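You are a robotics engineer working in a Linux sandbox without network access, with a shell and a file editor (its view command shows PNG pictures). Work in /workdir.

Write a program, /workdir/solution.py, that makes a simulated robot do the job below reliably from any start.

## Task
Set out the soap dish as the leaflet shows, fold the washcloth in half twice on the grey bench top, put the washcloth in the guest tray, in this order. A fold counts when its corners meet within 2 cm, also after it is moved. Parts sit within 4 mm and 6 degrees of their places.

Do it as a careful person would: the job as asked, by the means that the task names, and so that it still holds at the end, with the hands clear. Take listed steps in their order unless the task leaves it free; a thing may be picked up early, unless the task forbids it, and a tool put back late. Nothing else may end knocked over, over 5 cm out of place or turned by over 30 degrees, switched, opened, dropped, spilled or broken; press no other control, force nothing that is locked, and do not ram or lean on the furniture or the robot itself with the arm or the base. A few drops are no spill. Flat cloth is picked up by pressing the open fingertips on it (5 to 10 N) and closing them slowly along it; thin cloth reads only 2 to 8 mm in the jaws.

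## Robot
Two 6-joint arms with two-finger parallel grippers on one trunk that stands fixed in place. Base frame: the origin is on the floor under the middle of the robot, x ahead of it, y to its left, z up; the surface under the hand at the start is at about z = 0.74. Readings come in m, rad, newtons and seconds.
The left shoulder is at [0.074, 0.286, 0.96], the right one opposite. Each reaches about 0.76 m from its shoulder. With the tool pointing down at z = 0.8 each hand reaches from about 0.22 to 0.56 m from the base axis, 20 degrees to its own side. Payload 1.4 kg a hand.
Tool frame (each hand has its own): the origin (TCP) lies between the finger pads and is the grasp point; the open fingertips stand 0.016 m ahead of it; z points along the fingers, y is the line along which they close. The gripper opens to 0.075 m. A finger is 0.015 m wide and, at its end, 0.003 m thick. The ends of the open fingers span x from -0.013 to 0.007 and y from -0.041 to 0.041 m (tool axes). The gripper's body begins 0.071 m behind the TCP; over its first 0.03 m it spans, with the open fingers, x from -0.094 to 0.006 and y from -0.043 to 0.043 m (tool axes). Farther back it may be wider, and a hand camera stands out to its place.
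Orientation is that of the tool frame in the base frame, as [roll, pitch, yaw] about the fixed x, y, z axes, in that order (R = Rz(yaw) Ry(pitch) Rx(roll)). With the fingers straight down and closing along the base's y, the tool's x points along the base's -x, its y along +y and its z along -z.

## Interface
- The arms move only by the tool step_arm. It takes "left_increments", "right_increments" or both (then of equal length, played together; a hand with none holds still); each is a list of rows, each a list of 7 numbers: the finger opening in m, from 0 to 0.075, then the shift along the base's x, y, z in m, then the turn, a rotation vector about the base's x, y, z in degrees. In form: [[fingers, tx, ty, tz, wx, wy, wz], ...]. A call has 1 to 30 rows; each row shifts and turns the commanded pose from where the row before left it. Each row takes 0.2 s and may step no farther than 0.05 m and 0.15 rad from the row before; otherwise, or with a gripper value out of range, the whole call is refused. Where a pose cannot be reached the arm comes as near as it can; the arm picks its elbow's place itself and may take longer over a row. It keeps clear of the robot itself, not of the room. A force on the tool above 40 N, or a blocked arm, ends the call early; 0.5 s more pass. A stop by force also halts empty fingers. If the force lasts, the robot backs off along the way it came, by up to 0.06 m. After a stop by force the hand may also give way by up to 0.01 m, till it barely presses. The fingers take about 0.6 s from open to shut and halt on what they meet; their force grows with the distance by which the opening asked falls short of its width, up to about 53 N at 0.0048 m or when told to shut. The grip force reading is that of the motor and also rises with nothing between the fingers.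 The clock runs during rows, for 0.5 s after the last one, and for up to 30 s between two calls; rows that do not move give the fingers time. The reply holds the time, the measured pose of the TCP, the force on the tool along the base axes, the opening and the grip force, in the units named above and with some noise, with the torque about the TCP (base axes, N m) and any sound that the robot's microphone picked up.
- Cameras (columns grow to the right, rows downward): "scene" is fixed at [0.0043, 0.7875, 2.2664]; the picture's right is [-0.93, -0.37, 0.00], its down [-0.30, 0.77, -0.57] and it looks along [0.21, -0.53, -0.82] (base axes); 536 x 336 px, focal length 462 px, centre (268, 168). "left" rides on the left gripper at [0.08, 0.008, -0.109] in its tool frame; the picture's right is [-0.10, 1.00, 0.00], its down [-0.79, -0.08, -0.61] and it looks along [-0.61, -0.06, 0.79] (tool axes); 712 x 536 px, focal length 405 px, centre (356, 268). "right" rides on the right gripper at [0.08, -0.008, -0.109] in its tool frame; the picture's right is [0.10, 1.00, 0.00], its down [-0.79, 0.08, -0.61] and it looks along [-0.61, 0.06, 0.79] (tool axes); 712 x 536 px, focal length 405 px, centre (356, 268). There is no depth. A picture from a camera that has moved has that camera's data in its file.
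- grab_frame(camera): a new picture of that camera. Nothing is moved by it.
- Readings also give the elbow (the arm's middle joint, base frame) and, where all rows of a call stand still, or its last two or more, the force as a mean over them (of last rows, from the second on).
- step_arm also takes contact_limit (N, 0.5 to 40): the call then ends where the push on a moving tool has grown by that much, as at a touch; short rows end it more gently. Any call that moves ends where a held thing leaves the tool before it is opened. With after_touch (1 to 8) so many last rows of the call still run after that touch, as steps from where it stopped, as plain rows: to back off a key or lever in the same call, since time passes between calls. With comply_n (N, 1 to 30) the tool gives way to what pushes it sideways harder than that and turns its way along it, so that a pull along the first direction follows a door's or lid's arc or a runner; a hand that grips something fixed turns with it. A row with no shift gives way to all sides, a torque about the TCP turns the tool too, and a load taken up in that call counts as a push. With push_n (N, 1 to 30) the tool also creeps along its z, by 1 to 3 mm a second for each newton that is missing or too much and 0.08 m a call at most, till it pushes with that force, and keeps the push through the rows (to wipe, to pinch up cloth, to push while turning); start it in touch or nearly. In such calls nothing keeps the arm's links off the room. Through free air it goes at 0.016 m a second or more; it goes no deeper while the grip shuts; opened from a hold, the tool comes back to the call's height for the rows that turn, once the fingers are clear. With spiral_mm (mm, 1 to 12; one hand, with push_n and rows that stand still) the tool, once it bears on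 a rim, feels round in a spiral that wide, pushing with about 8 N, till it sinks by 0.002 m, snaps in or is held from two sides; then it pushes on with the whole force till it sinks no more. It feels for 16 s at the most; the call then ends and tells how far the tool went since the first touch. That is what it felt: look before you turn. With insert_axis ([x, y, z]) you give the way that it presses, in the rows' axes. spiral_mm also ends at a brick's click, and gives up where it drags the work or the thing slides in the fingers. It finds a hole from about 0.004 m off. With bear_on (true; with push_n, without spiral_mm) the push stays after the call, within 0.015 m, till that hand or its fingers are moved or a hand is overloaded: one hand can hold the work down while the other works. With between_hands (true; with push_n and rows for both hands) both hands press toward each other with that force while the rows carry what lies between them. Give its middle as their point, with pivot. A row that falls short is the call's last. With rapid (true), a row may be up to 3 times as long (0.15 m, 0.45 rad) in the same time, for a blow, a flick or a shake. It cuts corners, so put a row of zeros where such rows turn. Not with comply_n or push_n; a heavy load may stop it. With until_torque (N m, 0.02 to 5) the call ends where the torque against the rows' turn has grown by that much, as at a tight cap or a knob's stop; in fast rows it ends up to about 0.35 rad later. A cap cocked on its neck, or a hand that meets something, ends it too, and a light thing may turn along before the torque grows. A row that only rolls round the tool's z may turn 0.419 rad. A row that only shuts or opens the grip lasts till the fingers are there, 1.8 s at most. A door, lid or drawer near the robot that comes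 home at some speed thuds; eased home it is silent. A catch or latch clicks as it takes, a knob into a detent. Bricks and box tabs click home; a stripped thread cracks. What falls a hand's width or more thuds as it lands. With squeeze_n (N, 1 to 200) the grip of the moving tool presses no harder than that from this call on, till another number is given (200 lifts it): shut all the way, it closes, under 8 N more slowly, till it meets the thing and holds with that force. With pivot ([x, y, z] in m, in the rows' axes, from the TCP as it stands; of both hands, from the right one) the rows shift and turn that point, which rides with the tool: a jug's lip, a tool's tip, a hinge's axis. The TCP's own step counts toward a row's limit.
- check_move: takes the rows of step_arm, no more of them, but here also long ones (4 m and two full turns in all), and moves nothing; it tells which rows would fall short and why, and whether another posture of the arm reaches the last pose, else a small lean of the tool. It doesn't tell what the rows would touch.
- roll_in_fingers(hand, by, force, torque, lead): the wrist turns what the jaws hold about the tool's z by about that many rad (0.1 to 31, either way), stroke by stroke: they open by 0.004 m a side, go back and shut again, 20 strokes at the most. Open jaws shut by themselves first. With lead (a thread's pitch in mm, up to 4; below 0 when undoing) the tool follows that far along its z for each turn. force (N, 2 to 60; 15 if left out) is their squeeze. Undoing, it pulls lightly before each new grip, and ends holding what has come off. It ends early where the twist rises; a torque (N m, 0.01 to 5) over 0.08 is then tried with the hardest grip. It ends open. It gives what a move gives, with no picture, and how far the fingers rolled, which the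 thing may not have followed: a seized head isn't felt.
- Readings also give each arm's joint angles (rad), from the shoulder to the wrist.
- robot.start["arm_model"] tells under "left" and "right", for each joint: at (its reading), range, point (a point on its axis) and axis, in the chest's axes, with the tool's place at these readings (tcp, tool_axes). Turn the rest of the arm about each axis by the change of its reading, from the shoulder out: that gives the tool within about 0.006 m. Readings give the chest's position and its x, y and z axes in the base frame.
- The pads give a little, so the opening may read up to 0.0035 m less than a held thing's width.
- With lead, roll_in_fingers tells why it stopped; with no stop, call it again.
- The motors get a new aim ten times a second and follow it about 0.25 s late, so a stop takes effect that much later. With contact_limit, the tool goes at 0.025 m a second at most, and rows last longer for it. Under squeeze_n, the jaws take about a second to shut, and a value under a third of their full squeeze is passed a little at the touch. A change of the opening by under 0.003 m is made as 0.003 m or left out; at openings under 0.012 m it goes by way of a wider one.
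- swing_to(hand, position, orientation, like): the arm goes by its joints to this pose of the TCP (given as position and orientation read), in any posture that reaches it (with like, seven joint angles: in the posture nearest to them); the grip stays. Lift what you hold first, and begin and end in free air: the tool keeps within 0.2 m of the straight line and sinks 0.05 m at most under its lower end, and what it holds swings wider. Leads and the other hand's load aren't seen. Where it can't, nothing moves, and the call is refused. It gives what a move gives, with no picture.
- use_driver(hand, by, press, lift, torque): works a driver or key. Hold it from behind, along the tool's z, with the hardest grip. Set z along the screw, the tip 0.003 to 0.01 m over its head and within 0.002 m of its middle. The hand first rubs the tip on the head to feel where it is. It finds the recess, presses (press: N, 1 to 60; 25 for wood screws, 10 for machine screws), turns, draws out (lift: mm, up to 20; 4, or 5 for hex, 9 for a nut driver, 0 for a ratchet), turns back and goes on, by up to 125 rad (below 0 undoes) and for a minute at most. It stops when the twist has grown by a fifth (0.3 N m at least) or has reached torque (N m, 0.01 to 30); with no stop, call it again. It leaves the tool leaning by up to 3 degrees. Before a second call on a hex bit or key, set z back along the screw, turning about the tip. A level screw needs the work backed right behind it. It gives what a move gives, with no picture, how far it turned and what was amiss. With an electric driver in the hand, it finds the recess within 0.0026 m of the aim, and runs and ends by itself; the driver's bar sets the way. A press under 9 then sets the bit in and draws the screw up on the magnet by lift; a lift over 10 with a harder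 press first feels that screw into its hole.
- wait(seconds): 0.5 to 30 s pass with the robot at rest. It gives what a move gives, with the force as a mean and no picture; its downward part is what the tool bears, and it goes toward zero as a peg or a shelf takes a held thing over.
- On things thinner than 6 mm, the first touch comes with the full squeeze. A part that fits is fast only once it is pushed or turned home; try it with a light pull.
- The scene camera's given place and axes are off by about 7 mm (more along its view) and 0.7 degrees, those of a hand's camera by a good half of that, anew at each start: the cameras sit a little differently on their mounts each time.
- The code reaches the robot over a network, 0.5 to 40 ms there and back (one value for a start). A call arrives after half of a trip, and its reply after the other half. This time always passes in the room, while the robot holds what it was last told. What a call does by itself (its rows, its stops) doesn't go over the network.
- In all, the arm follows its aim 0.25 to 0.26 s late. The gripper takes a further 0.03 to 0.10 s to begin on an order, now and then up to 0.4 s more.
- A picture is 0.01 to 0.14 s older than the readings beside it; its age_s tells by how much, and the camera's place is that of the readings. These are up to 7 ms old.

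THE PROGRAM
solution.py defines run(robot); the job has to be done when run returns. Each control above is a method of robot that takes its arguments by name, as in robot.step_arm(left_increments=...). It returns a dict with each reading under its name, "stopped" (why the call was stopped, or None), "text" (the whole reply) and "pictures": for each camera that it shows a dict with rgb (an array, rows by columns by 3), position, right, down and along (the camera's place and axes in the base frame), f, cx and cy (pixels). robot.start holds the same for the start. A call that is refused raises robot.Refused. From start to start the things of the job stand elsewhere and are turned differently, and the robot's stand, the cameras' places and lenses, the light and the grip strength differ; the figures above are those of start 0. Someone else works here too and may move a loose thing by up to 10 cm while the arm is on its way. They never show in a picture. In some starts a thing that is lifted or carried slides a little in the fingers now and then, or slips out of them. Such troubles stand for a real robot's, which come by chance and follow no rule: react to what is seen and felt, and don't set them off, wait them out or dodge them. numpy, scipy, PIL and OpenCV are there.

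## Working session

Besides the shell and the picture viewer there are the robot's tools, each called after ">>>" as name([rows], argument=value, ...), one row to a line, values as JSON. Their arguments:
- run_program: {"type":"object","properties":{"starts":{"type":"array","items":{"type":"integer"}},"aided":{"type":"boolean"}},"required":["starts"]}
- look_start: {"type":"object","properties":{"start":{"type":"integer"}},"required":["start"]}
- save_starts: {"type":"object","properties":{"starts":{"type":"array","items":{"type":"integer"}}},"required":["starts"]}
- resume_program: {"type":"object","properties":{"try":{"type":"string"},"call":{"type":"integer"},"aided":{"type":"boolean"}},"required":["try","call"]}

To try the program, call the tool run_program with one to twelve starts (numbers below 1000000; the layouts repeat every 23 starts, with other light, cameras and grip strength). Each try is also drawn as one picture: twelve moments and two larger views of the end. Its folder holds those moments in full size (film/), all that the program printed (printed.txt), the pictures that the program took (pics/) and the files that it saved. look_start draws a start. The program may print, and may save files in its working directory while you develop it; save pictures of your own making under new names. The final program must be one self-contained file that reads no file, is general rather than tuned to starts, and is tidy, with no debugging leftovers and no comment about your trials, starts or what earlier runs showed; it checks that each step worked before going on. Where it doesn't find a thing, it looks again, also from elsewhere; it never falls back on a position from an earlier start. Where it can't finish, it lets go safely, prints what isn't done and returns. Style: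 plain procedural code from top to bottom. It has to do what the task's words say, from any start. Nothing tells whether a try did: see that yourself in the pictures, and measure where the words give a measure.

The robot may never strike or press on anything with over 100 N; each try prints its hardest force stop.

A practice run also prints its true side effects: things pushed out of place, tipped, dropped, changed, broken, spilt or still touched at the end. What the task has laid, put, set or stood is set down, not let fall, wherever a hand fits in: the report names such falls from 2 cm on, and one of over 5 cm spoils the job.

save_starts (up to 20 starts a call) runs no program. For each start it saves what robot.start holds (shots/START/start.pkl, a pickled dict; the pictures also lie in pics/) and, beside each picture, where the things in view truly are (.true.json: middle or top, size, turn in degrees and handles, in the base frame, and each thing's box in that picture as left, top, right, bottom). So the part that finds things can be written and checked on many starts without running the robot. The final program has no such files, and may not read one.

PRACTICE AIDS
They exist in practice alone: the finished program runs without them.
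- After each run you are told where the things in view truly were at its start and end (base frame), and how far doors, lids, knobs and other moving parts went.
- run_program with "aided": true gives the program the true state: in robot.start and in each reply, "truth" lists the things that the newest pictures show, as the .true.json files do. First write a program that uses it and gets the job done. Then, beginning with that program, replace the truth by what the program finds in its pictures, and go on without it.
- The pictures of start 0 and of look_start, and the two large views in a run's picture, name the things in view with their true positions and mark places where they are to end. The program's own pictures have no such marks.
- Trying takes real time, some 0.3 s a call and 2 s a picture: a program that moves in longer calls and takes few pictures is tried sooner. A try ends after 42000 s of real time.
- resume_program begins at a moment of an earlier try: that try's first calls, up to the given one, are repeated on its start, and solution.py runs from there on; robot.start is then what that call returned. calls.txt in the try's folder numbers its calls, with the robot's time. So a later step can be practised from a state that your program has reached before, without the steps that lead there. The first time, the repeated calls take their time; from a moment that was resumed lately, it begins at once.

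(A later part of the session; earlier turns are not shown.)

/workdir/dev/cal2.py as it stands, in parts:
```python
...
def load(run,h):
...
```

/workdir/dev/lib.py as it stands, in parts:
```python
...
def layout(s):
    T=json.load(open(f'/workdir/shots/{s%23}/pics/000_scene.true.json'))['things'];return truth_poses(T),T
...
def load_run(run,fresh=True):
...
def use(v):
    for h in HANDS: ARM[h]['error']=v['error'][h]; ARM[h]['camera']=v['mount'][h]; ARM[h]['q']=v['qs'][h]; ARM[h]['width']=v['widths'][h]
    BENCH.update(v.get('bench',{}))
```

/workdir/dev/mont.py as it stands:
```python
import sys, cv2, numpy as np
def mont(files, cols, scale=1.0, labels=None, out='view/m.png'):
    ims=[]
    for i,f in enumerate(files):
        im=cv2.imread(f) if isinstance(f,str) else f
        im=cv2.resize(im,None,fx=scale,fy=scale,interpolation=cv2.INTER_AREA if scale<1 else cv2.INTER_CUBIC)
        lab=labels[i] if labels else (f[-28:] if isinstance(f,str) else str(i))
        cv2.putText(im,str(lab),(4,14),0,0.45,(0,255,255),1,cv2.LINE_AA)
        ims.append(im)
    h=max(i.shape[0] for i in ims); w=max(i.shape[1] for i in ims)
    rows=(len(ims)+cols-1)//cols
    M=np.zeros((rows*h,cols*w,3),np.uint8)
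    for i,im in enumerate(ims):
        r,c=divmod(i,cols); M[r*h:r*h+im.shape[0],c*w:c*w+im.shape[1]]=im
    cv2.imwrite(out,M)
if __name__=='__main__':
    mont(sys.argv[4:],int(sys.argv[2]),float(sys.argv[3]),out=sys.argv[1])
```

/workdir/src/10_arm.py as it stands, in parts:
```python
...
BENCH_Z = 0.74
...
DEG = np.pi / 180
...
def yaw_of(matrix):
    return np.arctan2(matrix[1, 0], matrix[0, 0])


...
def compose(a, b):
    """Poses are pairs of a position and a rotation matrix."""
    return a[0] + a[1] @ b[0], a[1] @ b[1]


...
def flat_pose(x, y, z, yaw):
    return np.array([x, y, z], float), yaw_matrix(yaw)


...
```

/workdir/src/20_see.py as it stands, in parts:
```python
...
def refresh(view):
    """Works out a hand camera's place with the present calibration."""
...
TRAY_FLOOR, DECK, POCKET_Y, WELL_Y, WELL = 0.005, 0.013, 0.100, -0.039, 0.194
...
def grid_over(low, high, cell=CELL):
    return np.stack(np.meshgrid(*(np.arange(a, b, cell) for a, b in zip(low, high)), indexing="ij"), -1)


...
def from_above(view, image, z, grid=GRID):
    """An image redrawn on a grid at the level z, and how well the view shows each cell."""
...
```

```bash
cd /workdir && cat dev/hooks.py dev/build.py dev/cl.py dev/e3.py dev/e6.py dev/lib.py dev/hv.py dev/pick.py dev/c3.py
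```

```text
# ---------------- dev hooks (never in the final file)
import pickle, os, time, json, traceback
np.set_printoptions(precision=4, suppress=True, linewidth=220)
_LOG = open('dbg.txt', 'w')
_FLOG = open('force.txt', 'w')
_T0 = time.process_time()
def dbg(*a):
    n = ROBOT['link'].n if ROBOT else 0
    print(f'[{n}]', *[(f'{x:.4f}' if isinstance(x, (float, np.floating)) else x) for x in a], file=_LOG, flush=True)
def ps(p): return f'({p[0][0]:.4f} {p[0][1]:.4f} {p[0][2]:.4f} | {yaw_of(p[1])/DEG:.1f})'
class Proxy:
    def __init__(s, robot, n=0):
        s.r = robot; s.start = robot.start; s.Refused = robot.Refused; s.n = n; s.truth = {}; s.note(robot.start)
    def note(s, r):
        for t in r.get('truth') or []:
            s.truth[t['name'] + ('' if 'centre' in t else ' top')] = t
    def __getattr__(s, name):
        f = getattr(s.r, name)
        def g(**k):
            r = f(**k); s.n += 1; s.note(r)
            if name != 'grab_frame' and 'left_contact_force' in r:
                print(s.n, round(r['time_s'], 1), *[(h[0], np.round(r[h + '_contact_force']).tolist(), np.round(np.array(r[h + '_joint angles'])[JOINTS], 2).tolist(), r[h + '_grip_width']) for h in HANDS if h + '_increments' in k], file=_FLOG, flush=True)
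            if r.get('stopped') or 'out of reach' in r.get('text', ''):
                dbg('STOP', r.get('stopped'), [l[:300] for l in r['text'].split('\n') if not l.startswith(('left_', 'right_', 'chest', 'time_s', 'stopped'))])
            for line in r.get('text', '').split('\n'):
                if 'heard' in line.lower() or 'sound' in line.lower() or 'thud' in line.lower(): dbg('SOUND', line[:200])
            return r
        return g
_NAMES = {'tray': 'guest tray', 'dish': 'soap dish', 'rest': 'slatted soap rest', 'soap': 'soap bar'}
def true_pose(n):
    t = ROBOT['link'].truth.get(_NAMES[n])
    return t and flat_pose(*t['centre'][:2], t['foot_top_z'][0], t['yaw'] * DEG)
def true_cloth():
    t = ROBOT['link'].truth.get('washcloth')
    return t and np.array(t['own_corners'])
_VIEWS = []
_look = look
def look(camera):
    v = _look(camera); L = ROBOT['link']
    _VIEWS.append({'n': L.n, 'camera': camera, 'q': v.get('q'), 'width': v.get('width'), 'f': v['f'], 'centre': v['centre'], 'pose': v['pose'],
                   'truth': dict(L.truth), 'error': {h: ARM[h]['error'] for h in HANDS}, 'mount': {h: ARM[h]['camera'] for h in HANDS},
                   'qs': {h: ARM[h]['q'] for h in HANDS}, 'widths': {h: ARM[h]['width'] for h in HANDS},
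                   'things': dict(THINGS), 'bench': dict(BENCH)})
    v['n'] = L.n
    pickle.dump((ARM, _VIEWS), open('views.pkl', 'wb'))
    return v
def checkpoint(name):
    L = ROBOT['link']
    set_grip('left', ARM['left']['grip'], 1)
    pickle.dump((ARM, THINGS, MARKS, SIGHTS, BENCH, L.n, L.truth), open(f'state_{name}.pkl', 'wb'))
    dbg('CHECKPOINT', name, 'call', L.n, 'cpu', time.process_time() - _T0)
def restore(robot, path):
    a, t, m, s, b, n, truth = pickle.load(open(path, 'rb'))
    ARM.update(a); THINGS.update(t); MARKS.update(m); SIGHTS.extend(s); BENCH.update(b)
    ROBOT['link'] = Proxy(robot, n); ROBOT['link'].truth = truth | ROBOT['link'].truth
    for h in HANDS: ARM[h]['range'][2, 0] = 0.55
    take_reading(robot.start)
_run = globals().get('run')
def run(robot):
    _run(Proxy(robot))
import sys,glob,re
# usage: build.py            -> final solution.py ;  build.py hook.py -> dev solution.py
src=''.join(open(f).read() for f in sorted(glob.glob('/workdir/src/*.py')))
if len(sys.argv)>1:
    src+='\n\n'+open('/workdir/dev/hooks.py').read()+''.join('\n'+open(f).read() for f in sys.argv[1:] if f!='-')
else:
    src=''.join(l for l in src.splitlines(True) if not re.match(r'\s*(dbg|checkpoint)\(',l))
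compile(src,'solution.py','exec')
open('/workdir/solution.py','w').write(src)
# cloth experiment helpers
import glob
LOOKS = []
def resume_state(robot, pattern):
    """restore the saved state whose joint readings match the robot's"""
    best = None
    for path in glob.glob('/workdir/runs/' + pattern):
        a = pickle.load(open(path, 'rb'))[0]
        d = sum(np.linalg.norm(chain_of(a, h) - np.array(robot.start[h + '_position'])) for h in HANDS)
        if best is None or d < best[0]: best = d, path
    restore(robot, best[1]); dbg('restored', best, time.time() % 10000)
    return int(best[1].split('_start')[1].split('/')[0])
def chain_of(a, h):
    ARM.update(a); return chain(h, a[h]['q'])[0][0]
def cloth_log(tag, cam='scene'):
    look(cam); t = ROBOT['link'].truth.get('washcloth')
    c = np.array(t['own_corners']); c[:, 2] -= BENCH_Z
    dbg('CLOTH', tag, (c * 1000).round().astype(int).tolist(), 'open', t['lies_open'], 'top', round(t['top_z'] - BENCH_Z, 3),
        'tips', [(hand_pose(h)[0] * 1000 - [0, 0, 740]).round().astype(int).tolist() for h in HANDS], 'w', [ARM[h]['width'] for h in HANDS])
    return true_cloth()
STIFF = np.array([80, 80, 80, 10, 10, 10.0])
def press(hands, force, openings):
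    commands = {}
    for h in hands:
        tw = tip_pose(h, ARM[h]['q'], True)[1][:3, :6]
        extra = tw.T @ (-force * UP) / STIFF
        commands[h] = [ARM[h]['q'] + ARM[h]['lead'] + extra * s for s in (0.5, 1)]
    send_commands(commands, 1)
    dbg('pressed', [(ps(hand_pose(h)), ROBOT['reply'][h + '_contact_force']) for h in hands])
    for h in hands: ARM[h]['grip'] = 0.0
    before = {h: ARM[h]['q'] + ARM[h]['lead'] for h in hands}
    send({h: still_rows(openings) for h in hands}, squeeze_n=200)
    for h in hands: ARM[h]['lead'] = before[h] - ARM[h]['q']
    dbg('closed', [(ps(hand_pose(h)), ARM[h]['width']) for h in hands])
def pinch(hand, point, yaw, lean=0.0, opening=0.03, force=7, z=BENCH_Z):
    pose = np.r_[point[:2], z], tool_axes(yaw, lean)
    ARM[hand]['grip'] = opening
    travel(hand, raised(pose, 0.03), 0.83)
    move({hand: raised(pose, 0.012)}, 0.01, 0.002)
    move({hand: raised(pose, -0.001)}, 0.006, touching=True)
    if LOOKS: look(hand)
    press([hand], force, list(np.linspace(opening, 0, 9)[1:]) + [0, 0])
    if LOOKS: look(hand)
    return pose
def glide(paths, **k):
    return follow({h: [lifted_joints(h, p) for p in path] for h, path in paths.items()}, **k)
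def through(points, step=0.02):
    """points: list of {hand: pose}; straight legs from the present poses"""
    hands = list(points[0]); last = {h: hand_pose(h) for h in hands}; paths = {h: [] for h in hands}
    for p in points:
        n = 1 + int(max(max(np.linalg.norm(p[h][0] - last[h][0]) / step, np.linalg.norm(turn_of(p[h][1] @ last[h][1].T)) / 0.1) for h in hands))
        for h in hands: paths[h] += [between(last[h], p[h], (i + 1) / n) for i in range(n)]
        last = p
    return glide(paths)
def cloth_views(c):
    out = []
    for h in HANDS:
        ARM[h]['grip'] = 0.0
        out.append(go_look(h, np.r_[c[:2], BENCH_Z], 0.36, lean=-25 * DEG, above=4 * DEG))
    park('right')
    return out
def both(x, y, z, half, yaws=(-0.4, 0.6), lean=0.0):
    return {h: (np.array([x, y + s * half, z]), tool_axes(a, lean)) for h, s, a in zip(HANDS, (1, -1), yaws)}

def arc(a, b, axes, shares, rise=0.42, end=0.012):
    return [{h: (np.r_[(a[h] + (b[h] - a[h]) * (1 - np.cos(t)) / 2)[:2], BENCH_Z + end + rise * np.linalg.norm(b[h] - a[h]) * np.sin(t)], axes[h]) for h in a} for t in np.pi * np.array(shares)]
def exact(poses, within=0.002, **k):
    return move({h: tip_pose(h, lifted_joints(h, p)) for h, p in poses.items()}, 0.008, within, **k)
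def flat(v): return unit(v * [1, 1, 0])
def ang(v): return np.arctan2(v[1], v[0])
def parts_report():
    t=true_pose('tray')
    for n in PARTS:
        p=ROBOT['link'].truth.get(_NAMES[n])
        if p and t:
            o=compose(inverse(seat_of(n,t)),true_pose(n)); print(n,(o[0]*1000).round(0),round(wrap(yaw_of(o[1]),np.pi)/DEG),p['tilt'],end='; ')
    print()
def run(robot):
    set_up(Proxy(robot))
    assert survey()
    checkpoint('survey')
    for name in PARTS:
        print(name,set_out(name),end=' ')
        checkpoint(name)
    parts_report()
    park('right'); look('scene')
    checkpoint('parts')
def run(robot):
    s = resume_state(robot, '011_start*/state_parts.pkl')
    c = cloth_log('heap'); mid = np.array(ROBOT['link'].truth['washcloth']['centre'])
    inward = lambda k: c[k] + 0.018 * unit((mid - c[k]) * [1, 1, 0])
    pl = pinch('left', inward(3), -0.4, 10 * DEG)
    through([{'left': raised(pl, 0.03)}])
    c = cloth_log('left lifted')
    pr = pinch('right', inward(2), 0.6, 10 * DEG)
    through([{'right': raised(pr, 0.03)}])
    cloth_log('right lifted')
    y = BENCH['left'] - 0.19; x0 = BENCH['front'] + 0.05
    through([{'left': raised(pl, 0.12), 'right': raised(pr, 0.12)}, both(0.36, y, 1.04, 0.105)])
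    cloth_log('hanging')
    through([both(0.36, y, 1.04, 0.118)])
    cloth_log('stretched')
    through([both(x0 + 0.27, y, 1.03, 0.118)])
    cloth_log('far')
    through([both(x0 + 0.25, y, 0.97, 0.118), both(x0 + 0.12, y, 0.82, 0.118)])
    cloth_log('half down')
    through([both(x0, y, 0.755, 0.118)], 0.015)
    cloth_log('down')
    for h in HANDS: ARM[h]['grip'] = 0.03
    send({h: still_rows([0.03] * 4) for h in HANDS})
    through([both(x0, y, 0.82, 0.118)], 0.015)
    c = cloth_log('flat')
    LOOKS.append(1)
    fw = flat(c[0] + c[1] - c[2] - c[3]); lf = np.cross(UP, fw)
    axes = {'left': tool_axes(ang(-lf), 12 * DEG), 'right': tool_axes(ang(lf), 12 * DEG)}
    a = {'left': c[3] - 0.018 * lf + 0.008 * fw, 'right': c[2] + 0.018 * lf + 0.008 * fw}
    b = {'left': c[0] - 0.018 * lf - 0.018 * fw, 'right': c[1] + 0.018 * lf - 0.018 * fw}
    for h, sg in zip(HANDS, (-1, 1)):
        p = pinch(h, a[h], ang(sg * lf), 12 * DEG, 0.024)
        through([{h: raised(p, 0.012)}])
    cloth_log('pinched')
    through(arc(a, b, axes, np.linspace(0.1, 0.5, 5)))
    cloth_log('top'); look('left')
    through(arc(a, b, axes, np.linspace(0.6, 0.93, 4)), 0.015)
    exact(arc(a, b, axes, [0.95])[0])
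    cloth_log('nearly'); look('left')
    exact(arc(a, b, axes, [1], end=0.010)[0], None, touching=True)
    cloth_log('over'); look('left'); look('right')
    for h in HANDS: ARM[h]['grip'] = 0.03
    send({h: still_rows([0.01, 0.02, 0.03, 0.03]) for h in HANDS})
    through([{h: raised(hand_pose(h), 0.06) for h in HANDS}], 0.012)
    c = cloth_log('fold 1'); look('left'); look('right')
    ARM['left']['grip'] = 0.0; go_look('left', c.mean(0) - [0.06, 0, 0], 0.3, lean=-20 * DEG)
    # fold 2, left to right
    far_l, far_r = (c[0] + c[3]) / 2, (c[1] + c[2]) / 2
    along = flat(far_r - far_l); back = np.cross(along, UP)
    axes = {'left': tool_axes(ang(-back), 5 * DEG)}
    a = {'left': far_l + back * 0.055 + along * 0.010}; b = {'left': far_r + back * 0.055 - along * 0.022}
    pinch('left', a['left'], ang(-back), 5 * DEG, 0.032)
    through(arc(a, b, axes, np.linspace(0.1, 0.5, 5), end=0.018))
    cloth_log('top'); look('left')
    through(arc(a, b, axes, np.linspace(0.6, 0.8, 3), end=0.018), 0.015)
    cloth_log('0.8'); look('left')
    exact(arc(a, b, axes, [0.95], end=0.018)[0])
    exact(arc(a, b, axes, [1], end=0.018)[0], None, touching=True)
    cloth_log('over'); look('left')
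    set_grip('left', 0.04)
    through([{'left': raised(hand_pose('left'), 0.06)}], 0.012)
    c = cloth_log('fold 2'); look('left')
    ARM['right']['grip'] = 0.0; go_look('right', c.mean(0) + back * 0.06 - along * 0.06, 0.28, lean=-15 * DEG)
    c = cloth_log('folded')
    # carry
    edge = c.mean(0) + back * 0.05
    p = pinch('right', edge - along * 0.012, ang(-back), 15 * DEG, 0.045)
    through([{'right': raised(p, 0.05)}, {'right': (p[0] - along * 0.08 + 0.17 * UP, p[1])}])
    cloth_log('carried'); look('right')
    through([{'right': (p[0] - along * 0.06 + 0.13 * UP, p[1])}, {'right': (p[0] + along * 0.02 + 0.015 * UP, p[1])}], 0.015)
    cloth_log('laid'); look('right')
    set_grip('right', 0.045)
    through([{'right': raised(hand_pose('right'), 0.08)}], 0.012)
    cloth_log('end'); look('right')
import glob,pickle,sys,json,os
for _f in sorted(glob.glob('/workdir/src/*.py')): exec(compile(open(_f).read(),_f,'exec'))
np.set_printoptions(precision=4,suppress=True,linewidth=200)
from mont import mont
class Fake:
    def __init__(s,st): s.start=st
def shot(s): return pickle.load(open(f'/workdir/shots/{s}/start.pkl','rb'))
NAMES={'tray':'guest tray','dish':'soap dish','rest':'slatted soap rest','soap':'soap bar'}
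def truth_poses(things):
    o={}
    for n,m in NAMES.items():
        for t in things:
            if t['name']==m and 'centre' in t: o[n]=flat_pose(*t['centre'][:2],t['foot_top_z'][0],t['yaw']*DEG)
    return o
def layout(s):
    T=json.load(open(f'/workdir/shots/{s%23}/pics/000_scene.true.json'))['things'];return truth_poses(T),T
def overlay(view,items,im=None,zoom=1):
    im=cv2.resize(view['rgb'][...,::-1],None,fx=zoom,fy=zoom,interpolation=cv2.INTER_CUBIC) if im is None else im
    for name,pose,col in items:
        P,_,_=visible_edges(view,name,pose,{})
        for u in (project(view,P)+0.5)*zoom-0.5: cv2.circle(im,(int(round(u[0])),int(round(u[1]))),0 if zoom<2 else 1,col,-1)
    return im
def dbg(*a): print(*[(f'{x:.4f}' if isinstance(x,(float,np.floating)) else x) for x in a])
def checkpoint(n): pass
def ps(p): return f'({p[0][0]:.4f} {p[0][1]:.4f} {p[0][2]:.4f} | {yaw_of(p[1])/DEG:.1f})'
def load_run(run,fresh=True):
    d=f'/workdir/runs/{run}'
    arm,vs=pickle.load(open(d+'/views.pkl','rb'))
    ARM.clear();ARM.update(arm);THINGS.clear();MARKS.clear();SIGHTS.clear()
    files=[f for f in sorted(glob.glob(d+'/pics/*.png')) if not os.path.basename(f).startswith('000')]
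    out=[]
    for v,f in zip(vs,files):
        assert f.endswith(v['camera']+'.png'),(f,v['camera'])
        rgb=cv2.imread(f)[...,::-1].copy()
        w=dict(v,rgb=rgb,file=f,log=np.log(cv2.GaussianBlur(rgb.astype(np.float32),(0,0),0.8)+6))
        w['true']=truth_poses(list(v['truth'].values()))
        if v['camera'] in HANDS:
            h=v['camera']; ARM[h]['error']=v['error'][h]; ARM[h]['camera']=v['mount'][h]; refresh(w)
        else: w['blind']=np.zeros(rgb.shape[:2],bool)
        out.append(w)
    return out
def use(v):
    for h in HANDS: ARM[h]['error']=v['error'][h]; ARM[h]['camera']=v['mount'][h]; ARM[h]['q']=v['qs'][h]; ARM[h]['width']=v['widths'][h]
    BENCH.update(v.get('bench',{}))
from lib import *
# hv.py run cols scale first last : montage of the hand pictures of a run between two calls
run,cols,scale,a,b=sys.argv[1],int(sys.argv[2]),float(sys.argv[3]),int(sys.argv[4]),int(sys.argv[5])
d=f'/workdir/runs/{run}'; vs=pickle.load(open(d+'/views.pkl','rb'))[1]
files=[f for f in sorted(glob.glob(d+'/pics/*.png')) if not os.path.basename(f).startswith('000')]
sel=[(v,f) for v,f in zip(vs,files) if v['camera']!='scene' and a<=v['n']<=b]
mont([np.clip(cv2.imread(f)[:430]*1.3,0,255).astype(np.uint8) for v,f in sel],cols,scale,[f"{v['n']} {v['camera']}" for v,f in sel],'/workdir/view/m.png')
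from lib import *
# usage: pick.py cols scale run:n run:n ...   (n = call number, nearest at or before)
ims=[];lab=[]
for a in sys.argv[3:]:
    run,n=a.split(':'); d=f'/workdir/runs/{run}'
    vs=pickle.load(open(d+'/views.pkl','rb'))[1]
    files=[f for f in sorted(glob.glob(d+'/pics/*.png')) if not os.path.basename(f).startswith('000')]
    for m in n.split(','):
        i=max(i for i,v in enumerate(vs) if v['n']<=int(m))
        ims.append(np.clip(cv2.imread(files[i])*1.2,0,255).astype(np.uint8));lab.append(f"{run} {vs[i]['n']} {vs[i]['camera']}")
mont(ims,int(sys.argv[1]),float(sys.argv[2]),lab,'/workdir/view/m.png')
from lib import *
ims=[]
for run in ('012_start0','013_start14'):
    V=load_run(run); H=[v for v in V if v['camera']!='scene']
    for vs in (H[:2],H[-2:]):
        t=[v for v in V if v['camera']=='scene' and v['n']>=vs[-1]['n']-8][0]['truth']['washcloth'] if vs[0] is not H[0] else V[0]['truth']['washcloth']
        if vs[0] is not H[0]: t=V[-1]['truth']['washcloth']
        oc=np.array(t['own_corners']); mid=np.array(t['centre'])
        r=cloth_region(vs,mid); b=box_of(r)
        print(run,r['area'],b['size'],b['gaps'],b['stray'],'\n',b['corners'][:,:2].round(3).tolist(),'\n',oc[[2,1,0,3],:2].tolist())
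        grid=grid_over(mid[:2]-0.22,mid[:2]+0.22,0.001)
        for v in vs:
            im,sh=from_above(v,v['rgb'],BENCH_Z+0.002,grid); im=(im[...,::-1]*(sh>0)[...,None]).copy()
            for p,su in zip(r['outline'],r['sure']):
                i,j=((p-grid[0,0])*1000).round().astype(int)
                if 0<=i<440 and 0<=j<440: im[i,j]=(0,255,255) if su else (255,0,0)
            for p in oc: cv2.circle(im,tuple(((p[:2]-grid[0,0])*1000).round().astype(int)[::-1].tolist()),2,(0,0,255),-1)
            ims.append(im[::-1,::-1].copy())
mont(ims,4,0.8,None,'/workdir/view/m.png')
```

```bash
cd /workdir && for r in 012_start0 013_start14 014_start0 015_start0; do echo == $r; grep -E "CLOTH|STOP" runs/$r/dbg.txt | cut -c1-230; done; python3 -c "
import json
T=json.load(open('shots/0/pics/000_scene.true.json'))
print([t for t in T['things'] if 'cloth' in t['name']]); print({k:v for k,v in T.items() if k!='things'})"
```

```text
== 012_start0
[341] CLOTH heap [[441, 12, 3], [488, -87, 3], [267, 5, 6], [412, 153, 4]] open 0.4300 top 0.0540 tips [[265, 375, 244], [269, -373, 246]] w [0.0536, 0.0537]
[361] CLOTH left lifted [[441, 12, 3], [488, -87, 3], [267, 5, 6], [405, 136, 23]] open 0.4300 top 0.0540 tips [[414, 131, 31], [268, -375, 245]] w [0.0044, 0.0]
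[371] CLOTH right lifted [[441, 12, 3], [487, -91, 3], [268, 2, 38], [407, 136, 25]] open 0.4600 top 0.0490 tips [[415, 132, 32], [288, 7, 35]] w [0.0044, 0.0037]
[373] CLOTH hanging [[383, 164, 33], [394, -98, 66], [340, -54, 303], [353, 160, 289]] open 0.1900 top 0.3220 tips [[361, 154, 299], [363, -51, 300]] w [0.0044, 0.0037]
[377] CLOTH stretched [[350, 166, 33], [339, -93, 64], [338, -64, 303], [354, 172, 290]] open 0.1100 top 0.3140 tips [[363, 168, 299], [361, -62, 299]] w [0.0044, 0.0037]
[379] CLOTH far [[587, 140, 23], [550, -107, 78], [540, -61, 296], [558, 169, 278]] open 0.2000 top 0.3200 tips [[565, 167, 290], [565, -60, 299]] w [0.0043, 0.0037]
[381] CLOTH half down [[566, 140, 3], [597, -88, 3], [393, -64, 86], [402, 170, 64]] open 0.6300 top 0.0890 tips [[412, 166, 75], [413, -62, 79]] w [0.0043, 0.0037]
[384] CLOTH down [[538, 201, 3], [542, -76, 3], [276, -65, 23], [290, 173, 7]] open 0.9100 top 0.0270 tips [[298, 167, 15], [295, -63, 17]] w [0.0043, 0.0037]
[389] CLOTH released [[538, 201, 3], [542, -76, 3], [267, -69, 9], [268, 198, 3]] open 0.9800 top 0.0130 tips [[298, 168, 79], [299, -64, 82]] w [0.0303, 0.0298]
[401] CLOTH end [[538, 201, 3], [542, -76, 3], [267, -69, 9], [268, 198, 3]] open 0.9800 top 0.0130 tips [[269, 376, 239], [269, -374, 242]] w [0.0, 0.0]
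== 013_start14
[336] CLOTH heap [[461, -1, 3], [522, -101, 3], [325, 9, 3], [470, 132, 4]] open 0.3900 top 0.0510 tips [[268, 376, 243], [268, -374, 246]] w [0.0588, 0.0536]
[358] CLOTH left lifted [[461, -1, 3], [522, -101, 3], [325, 9, 3], [471, 121, 28]] open 0.3900 top 0.0510 tips [[472, 112, 29], [270, -379, 244]] w [0.0022, 0.0]
[359] STOP None time_s: 535.7 left_position: [0.4772, 0.1037, 0.7777] left_orientation: [-3.135, 0.218, 2.708] left_contact_force: [-0.6, -0.3, -2.1] left_moment: [-0.04, -0.01, 0.0] left_grip_width: 0.0022 left_gripper_force: 46.
[368] STOP stopped in row 4 (right hand): the held thing left the tool; the commanded pose is now the measured one time_s: 547.0 left_position: [0.4781, 0.1032, 0.7788] left_orientation: [-3.133, 0.222, 2.709] left_contact_force: 
[370] STOP None time_s: 548.0 left_position: [0.478, 0.103, 0.7787] left_orientation: [-3.133, 0.222, 2.709] left_contact_force: [0.2, -0.6, -0.3] left_moment: [0.01, 0.01, 0.0] left_grip_width: 0.0022 left_gripper_force: 46.5 lef
[372] CLOTH right lifted [[461, -1, 3], [508, -122, 3], [345, 4, 11], [472, 122, 31]] open 0.3900 top 0.0520 tips [[472, 112, 30], [357, 18, 29]] w [0.0022, 0.005]
[373] STOP None time_s: 548.9 left_position: [0.48, 0.1025, 0.7857] left_orientation: [-3.133, 0.218, 2.711] left_contact_force: [-0.8, 0.5, -0.6] left_moment: [0.0, 0.0, 0.0] left_grip_width: 0.0022 left_gripper_force: 46.6 left_
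[374] CLOTH hanging [[461, -1, 3], [508, -122, 3], [343, 2, 17], [474, 121, 37]] open 0.4100 top 0.0520 tips [[474, 111, 37], [355, 16, 35]] w [0.0022, 0.005]
[377] STOP None time_s: 552.1 left_position: [0.4007, 0.1518, 1.0024] left_orientation: [-3.131, 0.105, 2.707] left_contact_force: [-1.4, 0.9, -1.4] left_moment: [0.03, -0.05, 0.01] left_grip_width: 0.0022 left_gripper_force: 46.4
[378] CLOTH stretched [[438, 136, 3], [332, -76, 27], [349, -52, 235], [391, 163, 260]] open 0.2500 top 0.2620 tips [[391, 158, 257], [364, -37, 250]] w [0.0022, 0.005]
[380] CLOTH far [[612, 143, 44], [644, -119, 80], [586, -70, 272], [588, 176, 299]] open 0.2000 top 0.3020 tips [[596, 174, 300], [597, -58, 300]] w [0.0022, 0.0048]
[382] CLOTH half down [[612, 154, 3], [598, -120, 3], [434, -76, 81], [447, 175, 92]] open 0.6400 top 0.0980 tips [[447, 173, 89], [452, -57, 92]] w [0.002, 0.0044]
[385] CLOTH down [[570, 171, 3], [559, -106, 3], [312, -75, 18], [328, 177, 30]] open 0.9200 top 0.0350 tips [[329, 173, 26], [333, -56, 27]] w [0.002, 0.0044]
[390] CLOTH released [[570, 171, 3], [559, -105, 3], [312, -82, 3], [294, 179, 9]] open 0.9600 top 0.0290 tips [[334, 173, 93], [336, -60, 92]] w [0.03, 0.0304]
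[402] CLOTH end [[570, 171, 3], [559, -105, 3], [312, -82, 3], [294, 179, 9]] open 0.9600 top 0.0290 tips [[262, 374, 242], [271, -375, 240]] w [0.0, 0.0]
== 014_start0
[341] CLOTH heap [[441, 12, 3], [488, -87, 3], [267, 5, 6], [412, 153, 4]] open 0.4300 top 0.0540 tips [[265, 375, 244], [269, -373, 246]] w [0.0536, 0.0537]
[354] CLOTH left lifted [[441, 12, 3], [488, -87, 3], [267, 5, 6], [406, 135, 30]] open 0.4300 top 0.0540 tips [[415, 132, 34], [268, -374, 246]] w [0.0032, 0.0537]
[366] CLOTH right lifted [[441, 12, 3], [489, -88, 3], [270, 5, 36], [407, 134, 32]] open 0.4300 top 0.0510 tips [[417, 132, 36], [289, 9, 32]] w [0.0032, 0.0037]
[368] CLOTH hanging [[390, 178, 38], [376, -79, 62], [341, -53, 305], [355, 160, 297]] open 0.2000 top 0.3150 tips [[363, 155, 303], [363, -51, 301]] w [0.0027, 0.0037]
[370] CLOTH stretched [[362, 171, 34], [341, -77, 61], [341, -63, 303], [354, 170, 295]] open 0.1100 top 0.3130 tips [[363, 168, 301], [363, -62, 299]] w [0.0027, 0.0037]
[372] CLOTH far [[614, 160, 35], [564, -79, 61], [540, -63, 289], [561, 167, 290]] open 0.2100 top 0.3090 tips [[569, 167, 295], [564, -62, 291]] w [0.0027, 0.0037]
[374] CLOTH half down [[596, 158, 3], [551, -114, 3], [394, -61, 84], [406, 170, 74]] open 0.6900 top 0.0870 tips [[415, 168, 78], [413, -60, 78]] w [0.0027, 0.0037]
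[376] CLOTH down [[535, 205, 3], [548, -73, 3], [281, -64, 23], [290, 170, 13]] open 0.9200 top 0.0250 tips [[298, 166, 17], [299, -62, 17]] w [0.0027, 0.0037]
[379] CLOTH flat [[535, 205, 3], [548, -73, 3], [274, -70, 14], [266, 197, 4]] open 0.9900 top 0.0140 tips [[299, 168, 81], [299, -61, 81]] w [0.0298, 0.0298]
[400] CLOTH pinched [[525, 208, 3], [541, -69, 3], [264, -60, 4], [267, 180, 21]] open 0.9500 top 0.0230 tips [[284, 177, 15], [288, -56, 7]] w [0.0026, 0.0037]
[402] CLOTH top [[525, 208, 3], [540, -70, 3], [389, -56, 112], [387, 183, 119]] open 0.5300 top 0.1220 tips [[404, 182, 113], [416, -52, 114]] w [0.0026, 0.0037]
[405] CLOTH over [[525, 208, 3], [540, -70, 3], [510, -54, 10], [505, 183, 21]] open 0.4300 top 0.0310 tips [[522, 183, 14], [537, -50, 17]] w [0.0026, 0.0037]
[410] CLOTH fold 1 [[519, 206, 3], [540, -70, 3], [527, -74, 20], [495, 193, 20]] open 0.4400 top 0.0240 tips [[520, 189, 69], [543, -52, 74]] w [0.0303, 0.0296]
[429] CLOTH top [[463, 98, 93], [535, -57, 3], [607, -51, 5], [475, 102, 17]] open 0.3200 top 0.1380 tips [[460, 49, 126], [265, -371, 243]] w [0.0077, 0.0296]
[432] CLOTH over [[480, -14, 39], [537, -58, 3], [609, -50, 5], [501, 39, 39]] open 0.2400 top 0.0670 tips [[473, -74, 27], [264, -371, 243]] w [0.0077, 0.0296]
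[436] CLOTH fold 2 [[474, -18, 29], [538, -56, 3], [610, -48, 5], [507, 42, 38]] open 0.2700 top 0.0460 tips [[474, -80, 85], [264, -371, 243]] w [0.0396, 0.0296]
[442] CLOTH end [[474, -18, 29], [538, -56, 3], [610, -48, 5], [507, 42, 37]] open 0.2700 top 0.0430 tips [[264, 370, 243], [414, -11, 130]] w [0.0396, 0.0]
== 015_start0
[341] CLOTH heap [[441, 12, 3], [488, -87, 3], [267, 5, 6], [412, 153, 4]] open 0.4300 top 0.0540 tips [[265, 375, 244], [269, -373, 246]] w [0.0536, 0.0537]
[351] CLOTH left lifted [[441, 12, 3], [488, -87, 3], [267, 5, 6], [407, 135, 26]] open 0.4300 top 0.0540 tips [[415, 133, 33], [268, -374, 246]] w [0.0037, 0.0537]
[362] CLOTH right lifted [[441, 12, 3], [489, -88, 3], [269, 3, 36], [408, 135, 28]] open 0.4500 top 0.0500 tips [[416, 133, 36], [288, 7, 32]] w [0.0037, 0.0036]
[364] CLOTH hanging [[386, 234, 40], [391, -33, 61], [336, 2, 303], [357, 218, 294]] open 0.1700 top 0.3090 tips [[365, 215, 304], [360, 5, 301]] w [0.0037, 0.0034]
[366] CLOTH stretched [[366, 233, 33], [358, -36, 57], [335, -4, 301], [355, 230, 289]] open 0.1200 top 0.3050 tips [[363, 227, 299], [359, -1, 298]] w [0.0037, 0.0034]
[368] CLOTH far [[591, 220, 24], [584, -48, 62], [536, -4, 283], [558, 229, 279]] open 0.1800 top 0.3030 tips [[565, 227, 289], [560, -2, 287]] w [0.0036, 0.0034]
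[370] CLOTH half down [[595, 219, 3], [558, -49, 3], [400, 0, 91], [407, 236, 66]] open 0.6900 top 0.0910 tips [[416, 229, 77], [420, 2, 84]] w [0.0032, 0.0034]
[372] CLOTH down [[538, 263, 3], [546, -15, 3], [280, -4, 21], [289, 234, 6]] open 0.9400 top 0.0210 tips [[297, 227, 15], [299, -2, 15]] w [0.0027, 0.0034]
[375] CLOTH flat [[538, 263, 3], [547, -14, 3], [272, -5, 13], [271, 259, 3]] open 1.0000 top 0.0140 tips [[296, 231, 80], [297, -3, 79]] w [0.0298, 0.0304]
[397] STOP stopped in row 6 (right hand): the held thing left the tool; the commanded pose is now the measured one ["right joints allow a turn about the tool's z of: [2.618, -1.396]"]
[400] CLOTH pinched [[539, 262, 3], [547, -14, 3], [275, -6, 5], [275, 252, 18]] open 0.9900 top 0.0180 tips [[284, 239, 12], [304, 36, 39]] w [0.0024, 0.0]
[402] CLOTH top [[553, 260, 3], [537, -15, 3], [270, 37, 3], [388, 257, 111]] open 0.8000 top 0.1110 tips [[397, 246, 104], [408, 3, 115]] w [0.0024, 0.0]
[410] CLOTH nearly [[556, 259, 3], [536, -15, 3], [314, 86, 4], [511, 257, 36]] open 0.6600 top 0.0360 tips [[519, 245, 29], [526, 3, 25]] w [0.0024, 0.0]
[413] CLOTH over [[551, 263, 3], [536, -14, 3], [320, 94, 4], [509, 257, 17]] open 0.6400 top 0.0330 tips [[517, 247, 8], [531, 6, 14]] w [0.0024, 0.0]
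[418] CLOTH fold 1 [[544, 266, 3], [538, -11, 3], [319, 93, 4], [506, 264, 17]] open 0.6400 top 0.0330 tips [[515, 248, 60], [526, 1, 62]] w [0.0303, 0.0299]
[432] STOP stopped in row 7 (left hand): the held thing left the tool; the commanded pose is now the measured one ["left joints allow a turn about the tool's z of: [1.745, -2.443]"]
[435] CLOTH top [[552, 263, 3], [537, -11, 3], [319, 93, 4], [513, 261, 17]] open 0.6500 top 0.0320 tips [[443, 174, 137], [262, -377, 241]] w [0.0, 0.0299]
[438] CLOTH 0.8 [[552, 263, 3], [537, -11, 3], [319, 93, 4], [513, 261, 17]] open 0.6500 top 0.0320 tips [[395, 105, 72], [262, -377, 241]] w [0.0, 0.0299]
[443] CLOTH over [[552, 263, 3], [537, -11, 3], [319, 93, 4], [513, 261, 17]] open 0.6500 top 0.0320 tips [[387, 85, 19], [262, -377, 241]] w [0.0, 0.0299]
[447] CLOTH fold 2 [[552, 263, 3], [537, -11, 3], [319, 93, 4], [513, 261, 17]] open 0.6500 top 0.0320 tips [[387, 84, 80], [262, -377, 241]] w [0.0399, 0.0299]
[454] CLOTH folded [[552, 263, 3], [537, -11, 3], [319, 93, 4], [513, 261, 17]] open 0.6500 top 0.0320 tips [[268, 377, 243], [368, 102, 155]] w [0.0399, 0.0]
[458] STOP stopped in row 2 (right hand): the arm was blocked; the commanded pose is now the measured one ["right joints allow a turn about the tool's z of: [0.698, 0.0]", 'stops so far: 1']
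[461] STOP stopped in row 3 (right hand): the arm was blocked; the commanded pose is now the measured one ['right hand out of reach, approached as far as the arm can: row 2 (row 2: joint 4 at its end (1 is at the shoulder); short 
[464] STOP stopped in row 4 (right hand): the held thing left the tool; the commanded pose is now the measured one ["right joints allow a turn about the tool's z of: [0.698, 0.0]", 'stops so far: 2']
[467] CLOTH carried [[510, 283, 3], [507, 188, 3], [446, 287, 87], [527, 329, 73]] open 0.1900 top 0.1870 tips [[267, 377, 243], [480, 261, 172]] w [0.0399, 0.0065]
[470] CLOTH laid [[510, 315, -2], [506, 193, 3], [424, 228, 16], [522, 279, 30]] open 0.2200 top 0.0820 tips [[267, 377, 243], [440, 180, 56]] w [0.0399, 0.0061]
[474] CLOTH end [[508, 315, -1], [507, 193, 2], [426, 209, 23], [543, 257, 26]] open 0.3100 top 0.0550 tips [[267, 377, 243], [446, 187, 156]] w [0.0399, 0.0452]
[{'name': 'washcloth', 'centre': [0.409, 0.01, 0.758], 'corners': [[0.474, -0.097, 0.762], [0.49, 0.003, 0.758], [0.412, 0.153, 0.744], [0.267, 0.005, 0.746]], 'top_z': 0.794, 'own_corners': [[0.441, 0.012, 0.743], [0.488, -0.087, 0.743], [0.267, 0.005, 0.746], [0.412, 0.153, 0.744]], 'lies_open': 0.43, 'box': [221, 185, 275, 248]}]
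{'time_s': 0.0}
```

```bash
cd /workdir/dev && python3 hv.py 015_start0 5 0.42 340 600; python3 - <<'E'
from lib import *
for s in range(23):
    P,T=layout(s); c=[t for t in T if t['name']=='washcloth'][0]
    t=P['tray']; w=compose(t,flat_pose(0,WELL_Y,0,0))
    b=[x for x in T if 'bench' in x['name'].lower()]
    print(s,'tray',np.round(t[0][:2],2),round(yaw_of(t[1])/DEG),'well',np.round(w[0][:2],2),'heap',np.round(c['centre'][:2],2),'c2',np.round(c['own_corners'][2],3),'c3',np.round(c['own_corners'][3],3))
E
```

```text
0 tray [ 0.48 -0.3 ] -57 well [ 0.45 -0.32] heap [0.41 0.01] c2 [0.267 0.005 0.746] c3 [0.412 0.153 0.744]
1 tray [ 0.5  -0.36] 90 well [ 0.54 -0.36] heap [ 0.46 -0.04] c2 [ 0.317 -0.045  0.746] c3 [0.462 0.103 0.744]
2 tray [ 0.52 -0.28] -116 well [ 0.49 -0.26] heap [0.46 0.01] c2 [0.317 0.005 0.746] c3 [0.462 0.153 0.744]
3 tray [ 0.46 -0.32] -164 well [ 0.45 -0.28] heap [0.46 0.01] c2 [0.317 0.005 0.746] c3 [0.462 0.153 0.744]
4 tray [ 0.5  -0.29] 78 well [ 0.54 -0.3 ] heap [0.39 0.04] c2 [0.249 0.06  0.747] c3 [0.407 0.176 0.744]
5 tray [ 0.48 -0.17] 78 well [ 0.52 -0.18] heap [0.41 0.11] c2 [0.267 0.105 0.746] c3 [0.412 0.254 0.744]
6 tray [ 0.5  -0.27] -175 well [ 0.5  -0.23] heap [0.45 0.02] c2 [0.318 0.022 0.743] c3 [0.462 0.163 0.744]
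7 tray [ 0.4  -0.22] 85 well [ 0.43 -0.23] heap [0.36 0.06] c2 [0.217 0.055 0.746] c3 [0.362 0.204 0.744]
8 tray [ 0.4  -0.29] 91 well [ 0.44 -0.29] heap [0.36 0.01] c2 [0.217 0.005 0.746] c3 [0.362 0.154 0.744]
9 tray [ 0.47 -0.18] -30 well [ 0.45 -0.22] heap [0.46 0.11] c2 [0.317 0.105 0.746] c3 [0.462 0.253 0.744]
10 tray [ 0.52 -0.32] 75 well [ 0.55 -0.33] heap [0.46 0.01] c2 [0.317 0.005 0.746] c3 [0.462 0.153 0.744]
11 tray [ 0.53 -0.34] -3 well [ 0.53 -0.38] heap [ 0.46 -0.04] c2 [ 0.317 -0.045  0.746] c3 [0.462 0.103 0.744]
12 tray [ 0.47 -0.23] -13 well [ 0.46 -0.27] heap [0.38 0.04] c2 [0.238 0.047 0.745] c3 [0.404 0.175 0.744]
13 tray [ 0.45 -0.35] -129 well [ 0.42 -0.33] heap [ 0.4  -0.04] c2 [ 0.262 -0.039  0.743] c3 [0.401 0.1   0.744]
14 tray [ 0.5  -0.28] 107 well [ 0.54 -0.26] heap [ 0.44 -0.01] c2 [0.325 0.009 0.743] c3 [0.47  0.132 0.744]
15 tray [ 0.51 -0.34] 106 well [ 0.55 -0.33] heap [ 0.41 -0.04] c2 [ 0.267 -0.045  0.746] c3 [0.412 0.103 0.744]
16 tray [ 0.4  -0.21] 176 well [ 0.4  -0.17] heap [0.36 0.06] c2 [0.217 0.055 0.746] c3 [0.362 0.204 0.744]
17 tray [ 0.49 -0.37] -91 well [ 0.45 -0.37] heap [ 0.47 -0.07] c2 [ 0.337 -0.07   0.743] c3 [0.469 0.077 0.744]
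18 tray [ 0.54 -0.3 ] 148 well [ 0.56 -0.26] heap [ 0.44 -0.01] c2 [ 0.292 -0.023  0.748] c3 [0.467 0.127 0.744]
19 tray [ 0.45 -0.27] -77 well [ 0.41 -0.28] heap [0.41 0.06] c2 [0.267 0.055 0.746] c3 [0.412 0.203 0.744]
20 tray [ 0.46 -0.26] 97 well [ 0.5  -0.26] heap [ 0.35 -0.02] c2 [ 0.242 -0.006  0.744] c3 [0.361 0.119 0.744]
21 tray [ 0.49 -0.23] -13 well [ 0.48 -0.27] heap [0.39 0.04] c2 [0.26  0.045 0.743] c3 [0.411 0.185 0.744]
22 tray [ 0.53 -0.19] 94 well [ 0.56 -0.19] heap [0.41 0.11] c2 [0.267 0.105 0.746] c3 [0.412 0.253 0.744]
```

View /workdir/view/m.png

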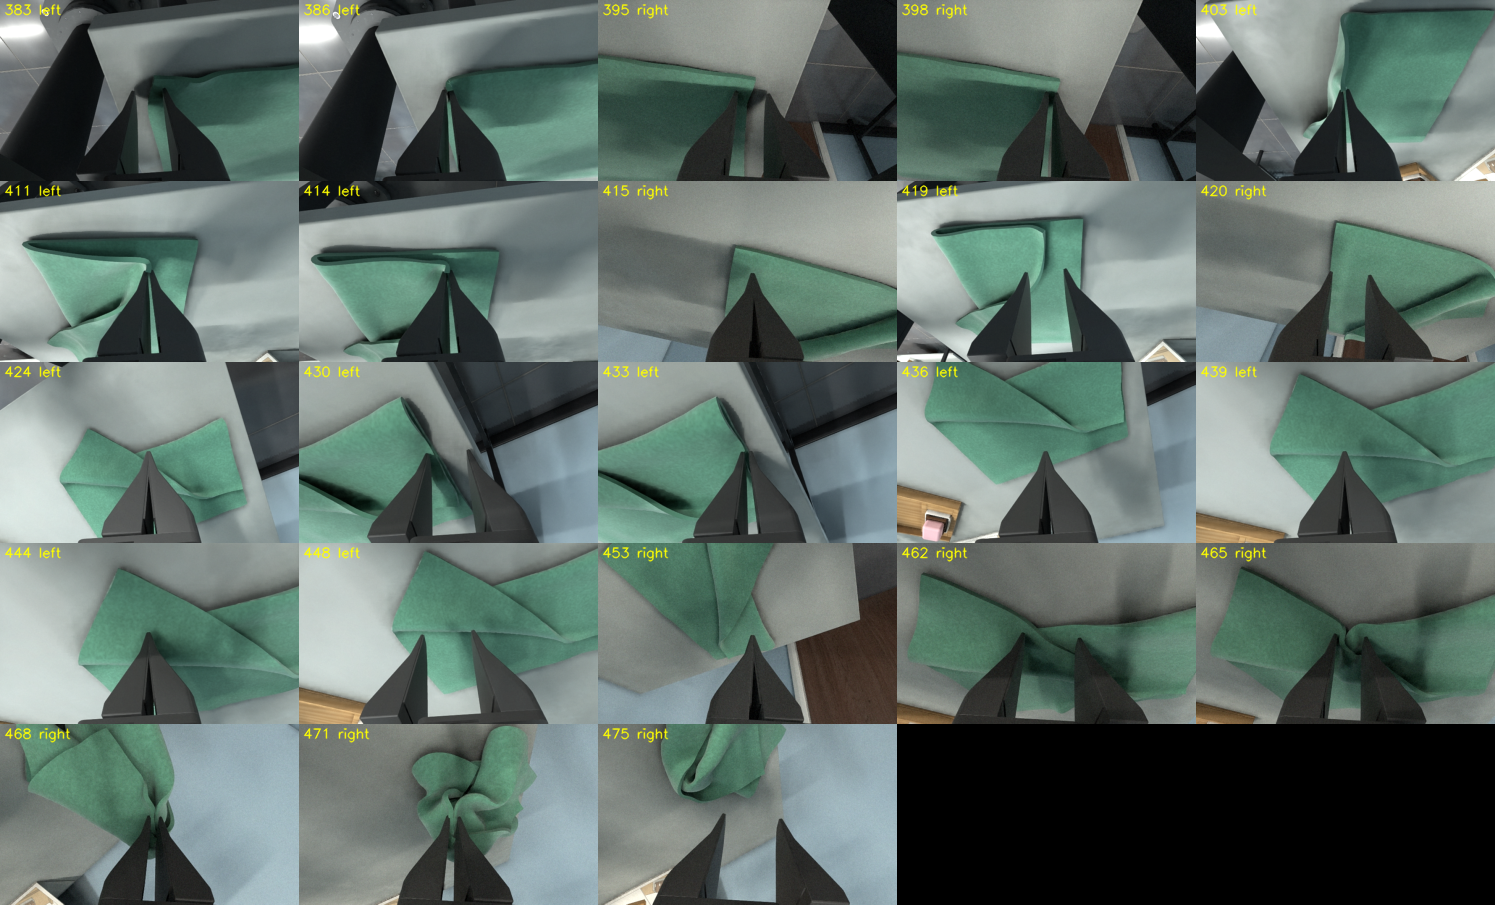

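```bash
cd /workdir/dev && cat > c4.py <<'E'
from lib import *
ims=[]
for s in (0,1,2,4,6,8,13,14,15,17,20,22):
    V=load_run(f'011_start{s}')
    t=[v for v in V if 'washcloth' in v['truth']][0]['truth']['washcloth']; mid=np.array(t['centre']); oc=np.array(t['own_corners'])
    grid=grid_over(mid[:2]-0.19,mid[:2]+0.19,0.001)
    last=V[-1]; use(last)
    H=[refresh(v) for v in V if v['camera']!='scene' and v['n']<100]
    def q(v):
        im,sh=from_above(v,v['rgb'],BENCH_Z+0.002,grid); return (sh>0).mean()*sh.mean()
    v=max(H,key=q)
    im,sh=from_above(v,v['rgb'],BENCH_Z+0.002,grid); im=np.clip(im[...,::-1]*1.3*(sh>0)[...,None],0,255).astype(np.uint8).copy()
    for k,p in enumerate(oc):
        u=tuple(((p[:2]-grid[0,0])*1000).round().astype(int)[::-1].tolist()); cv2.circle(im,u,3,[(255,0,0),(0,255,255),(0,0,255),(255,0,255)][k],-1)
    ims.append(im[::-1,::-1].copy())
mont(ims,4,1,[str(s) for s in (0,1,2,4,6,8,13,14,15,17,20,22)],'/workdir/view/m.png')
E
python3 c4.py
```

```text
(no output)
```

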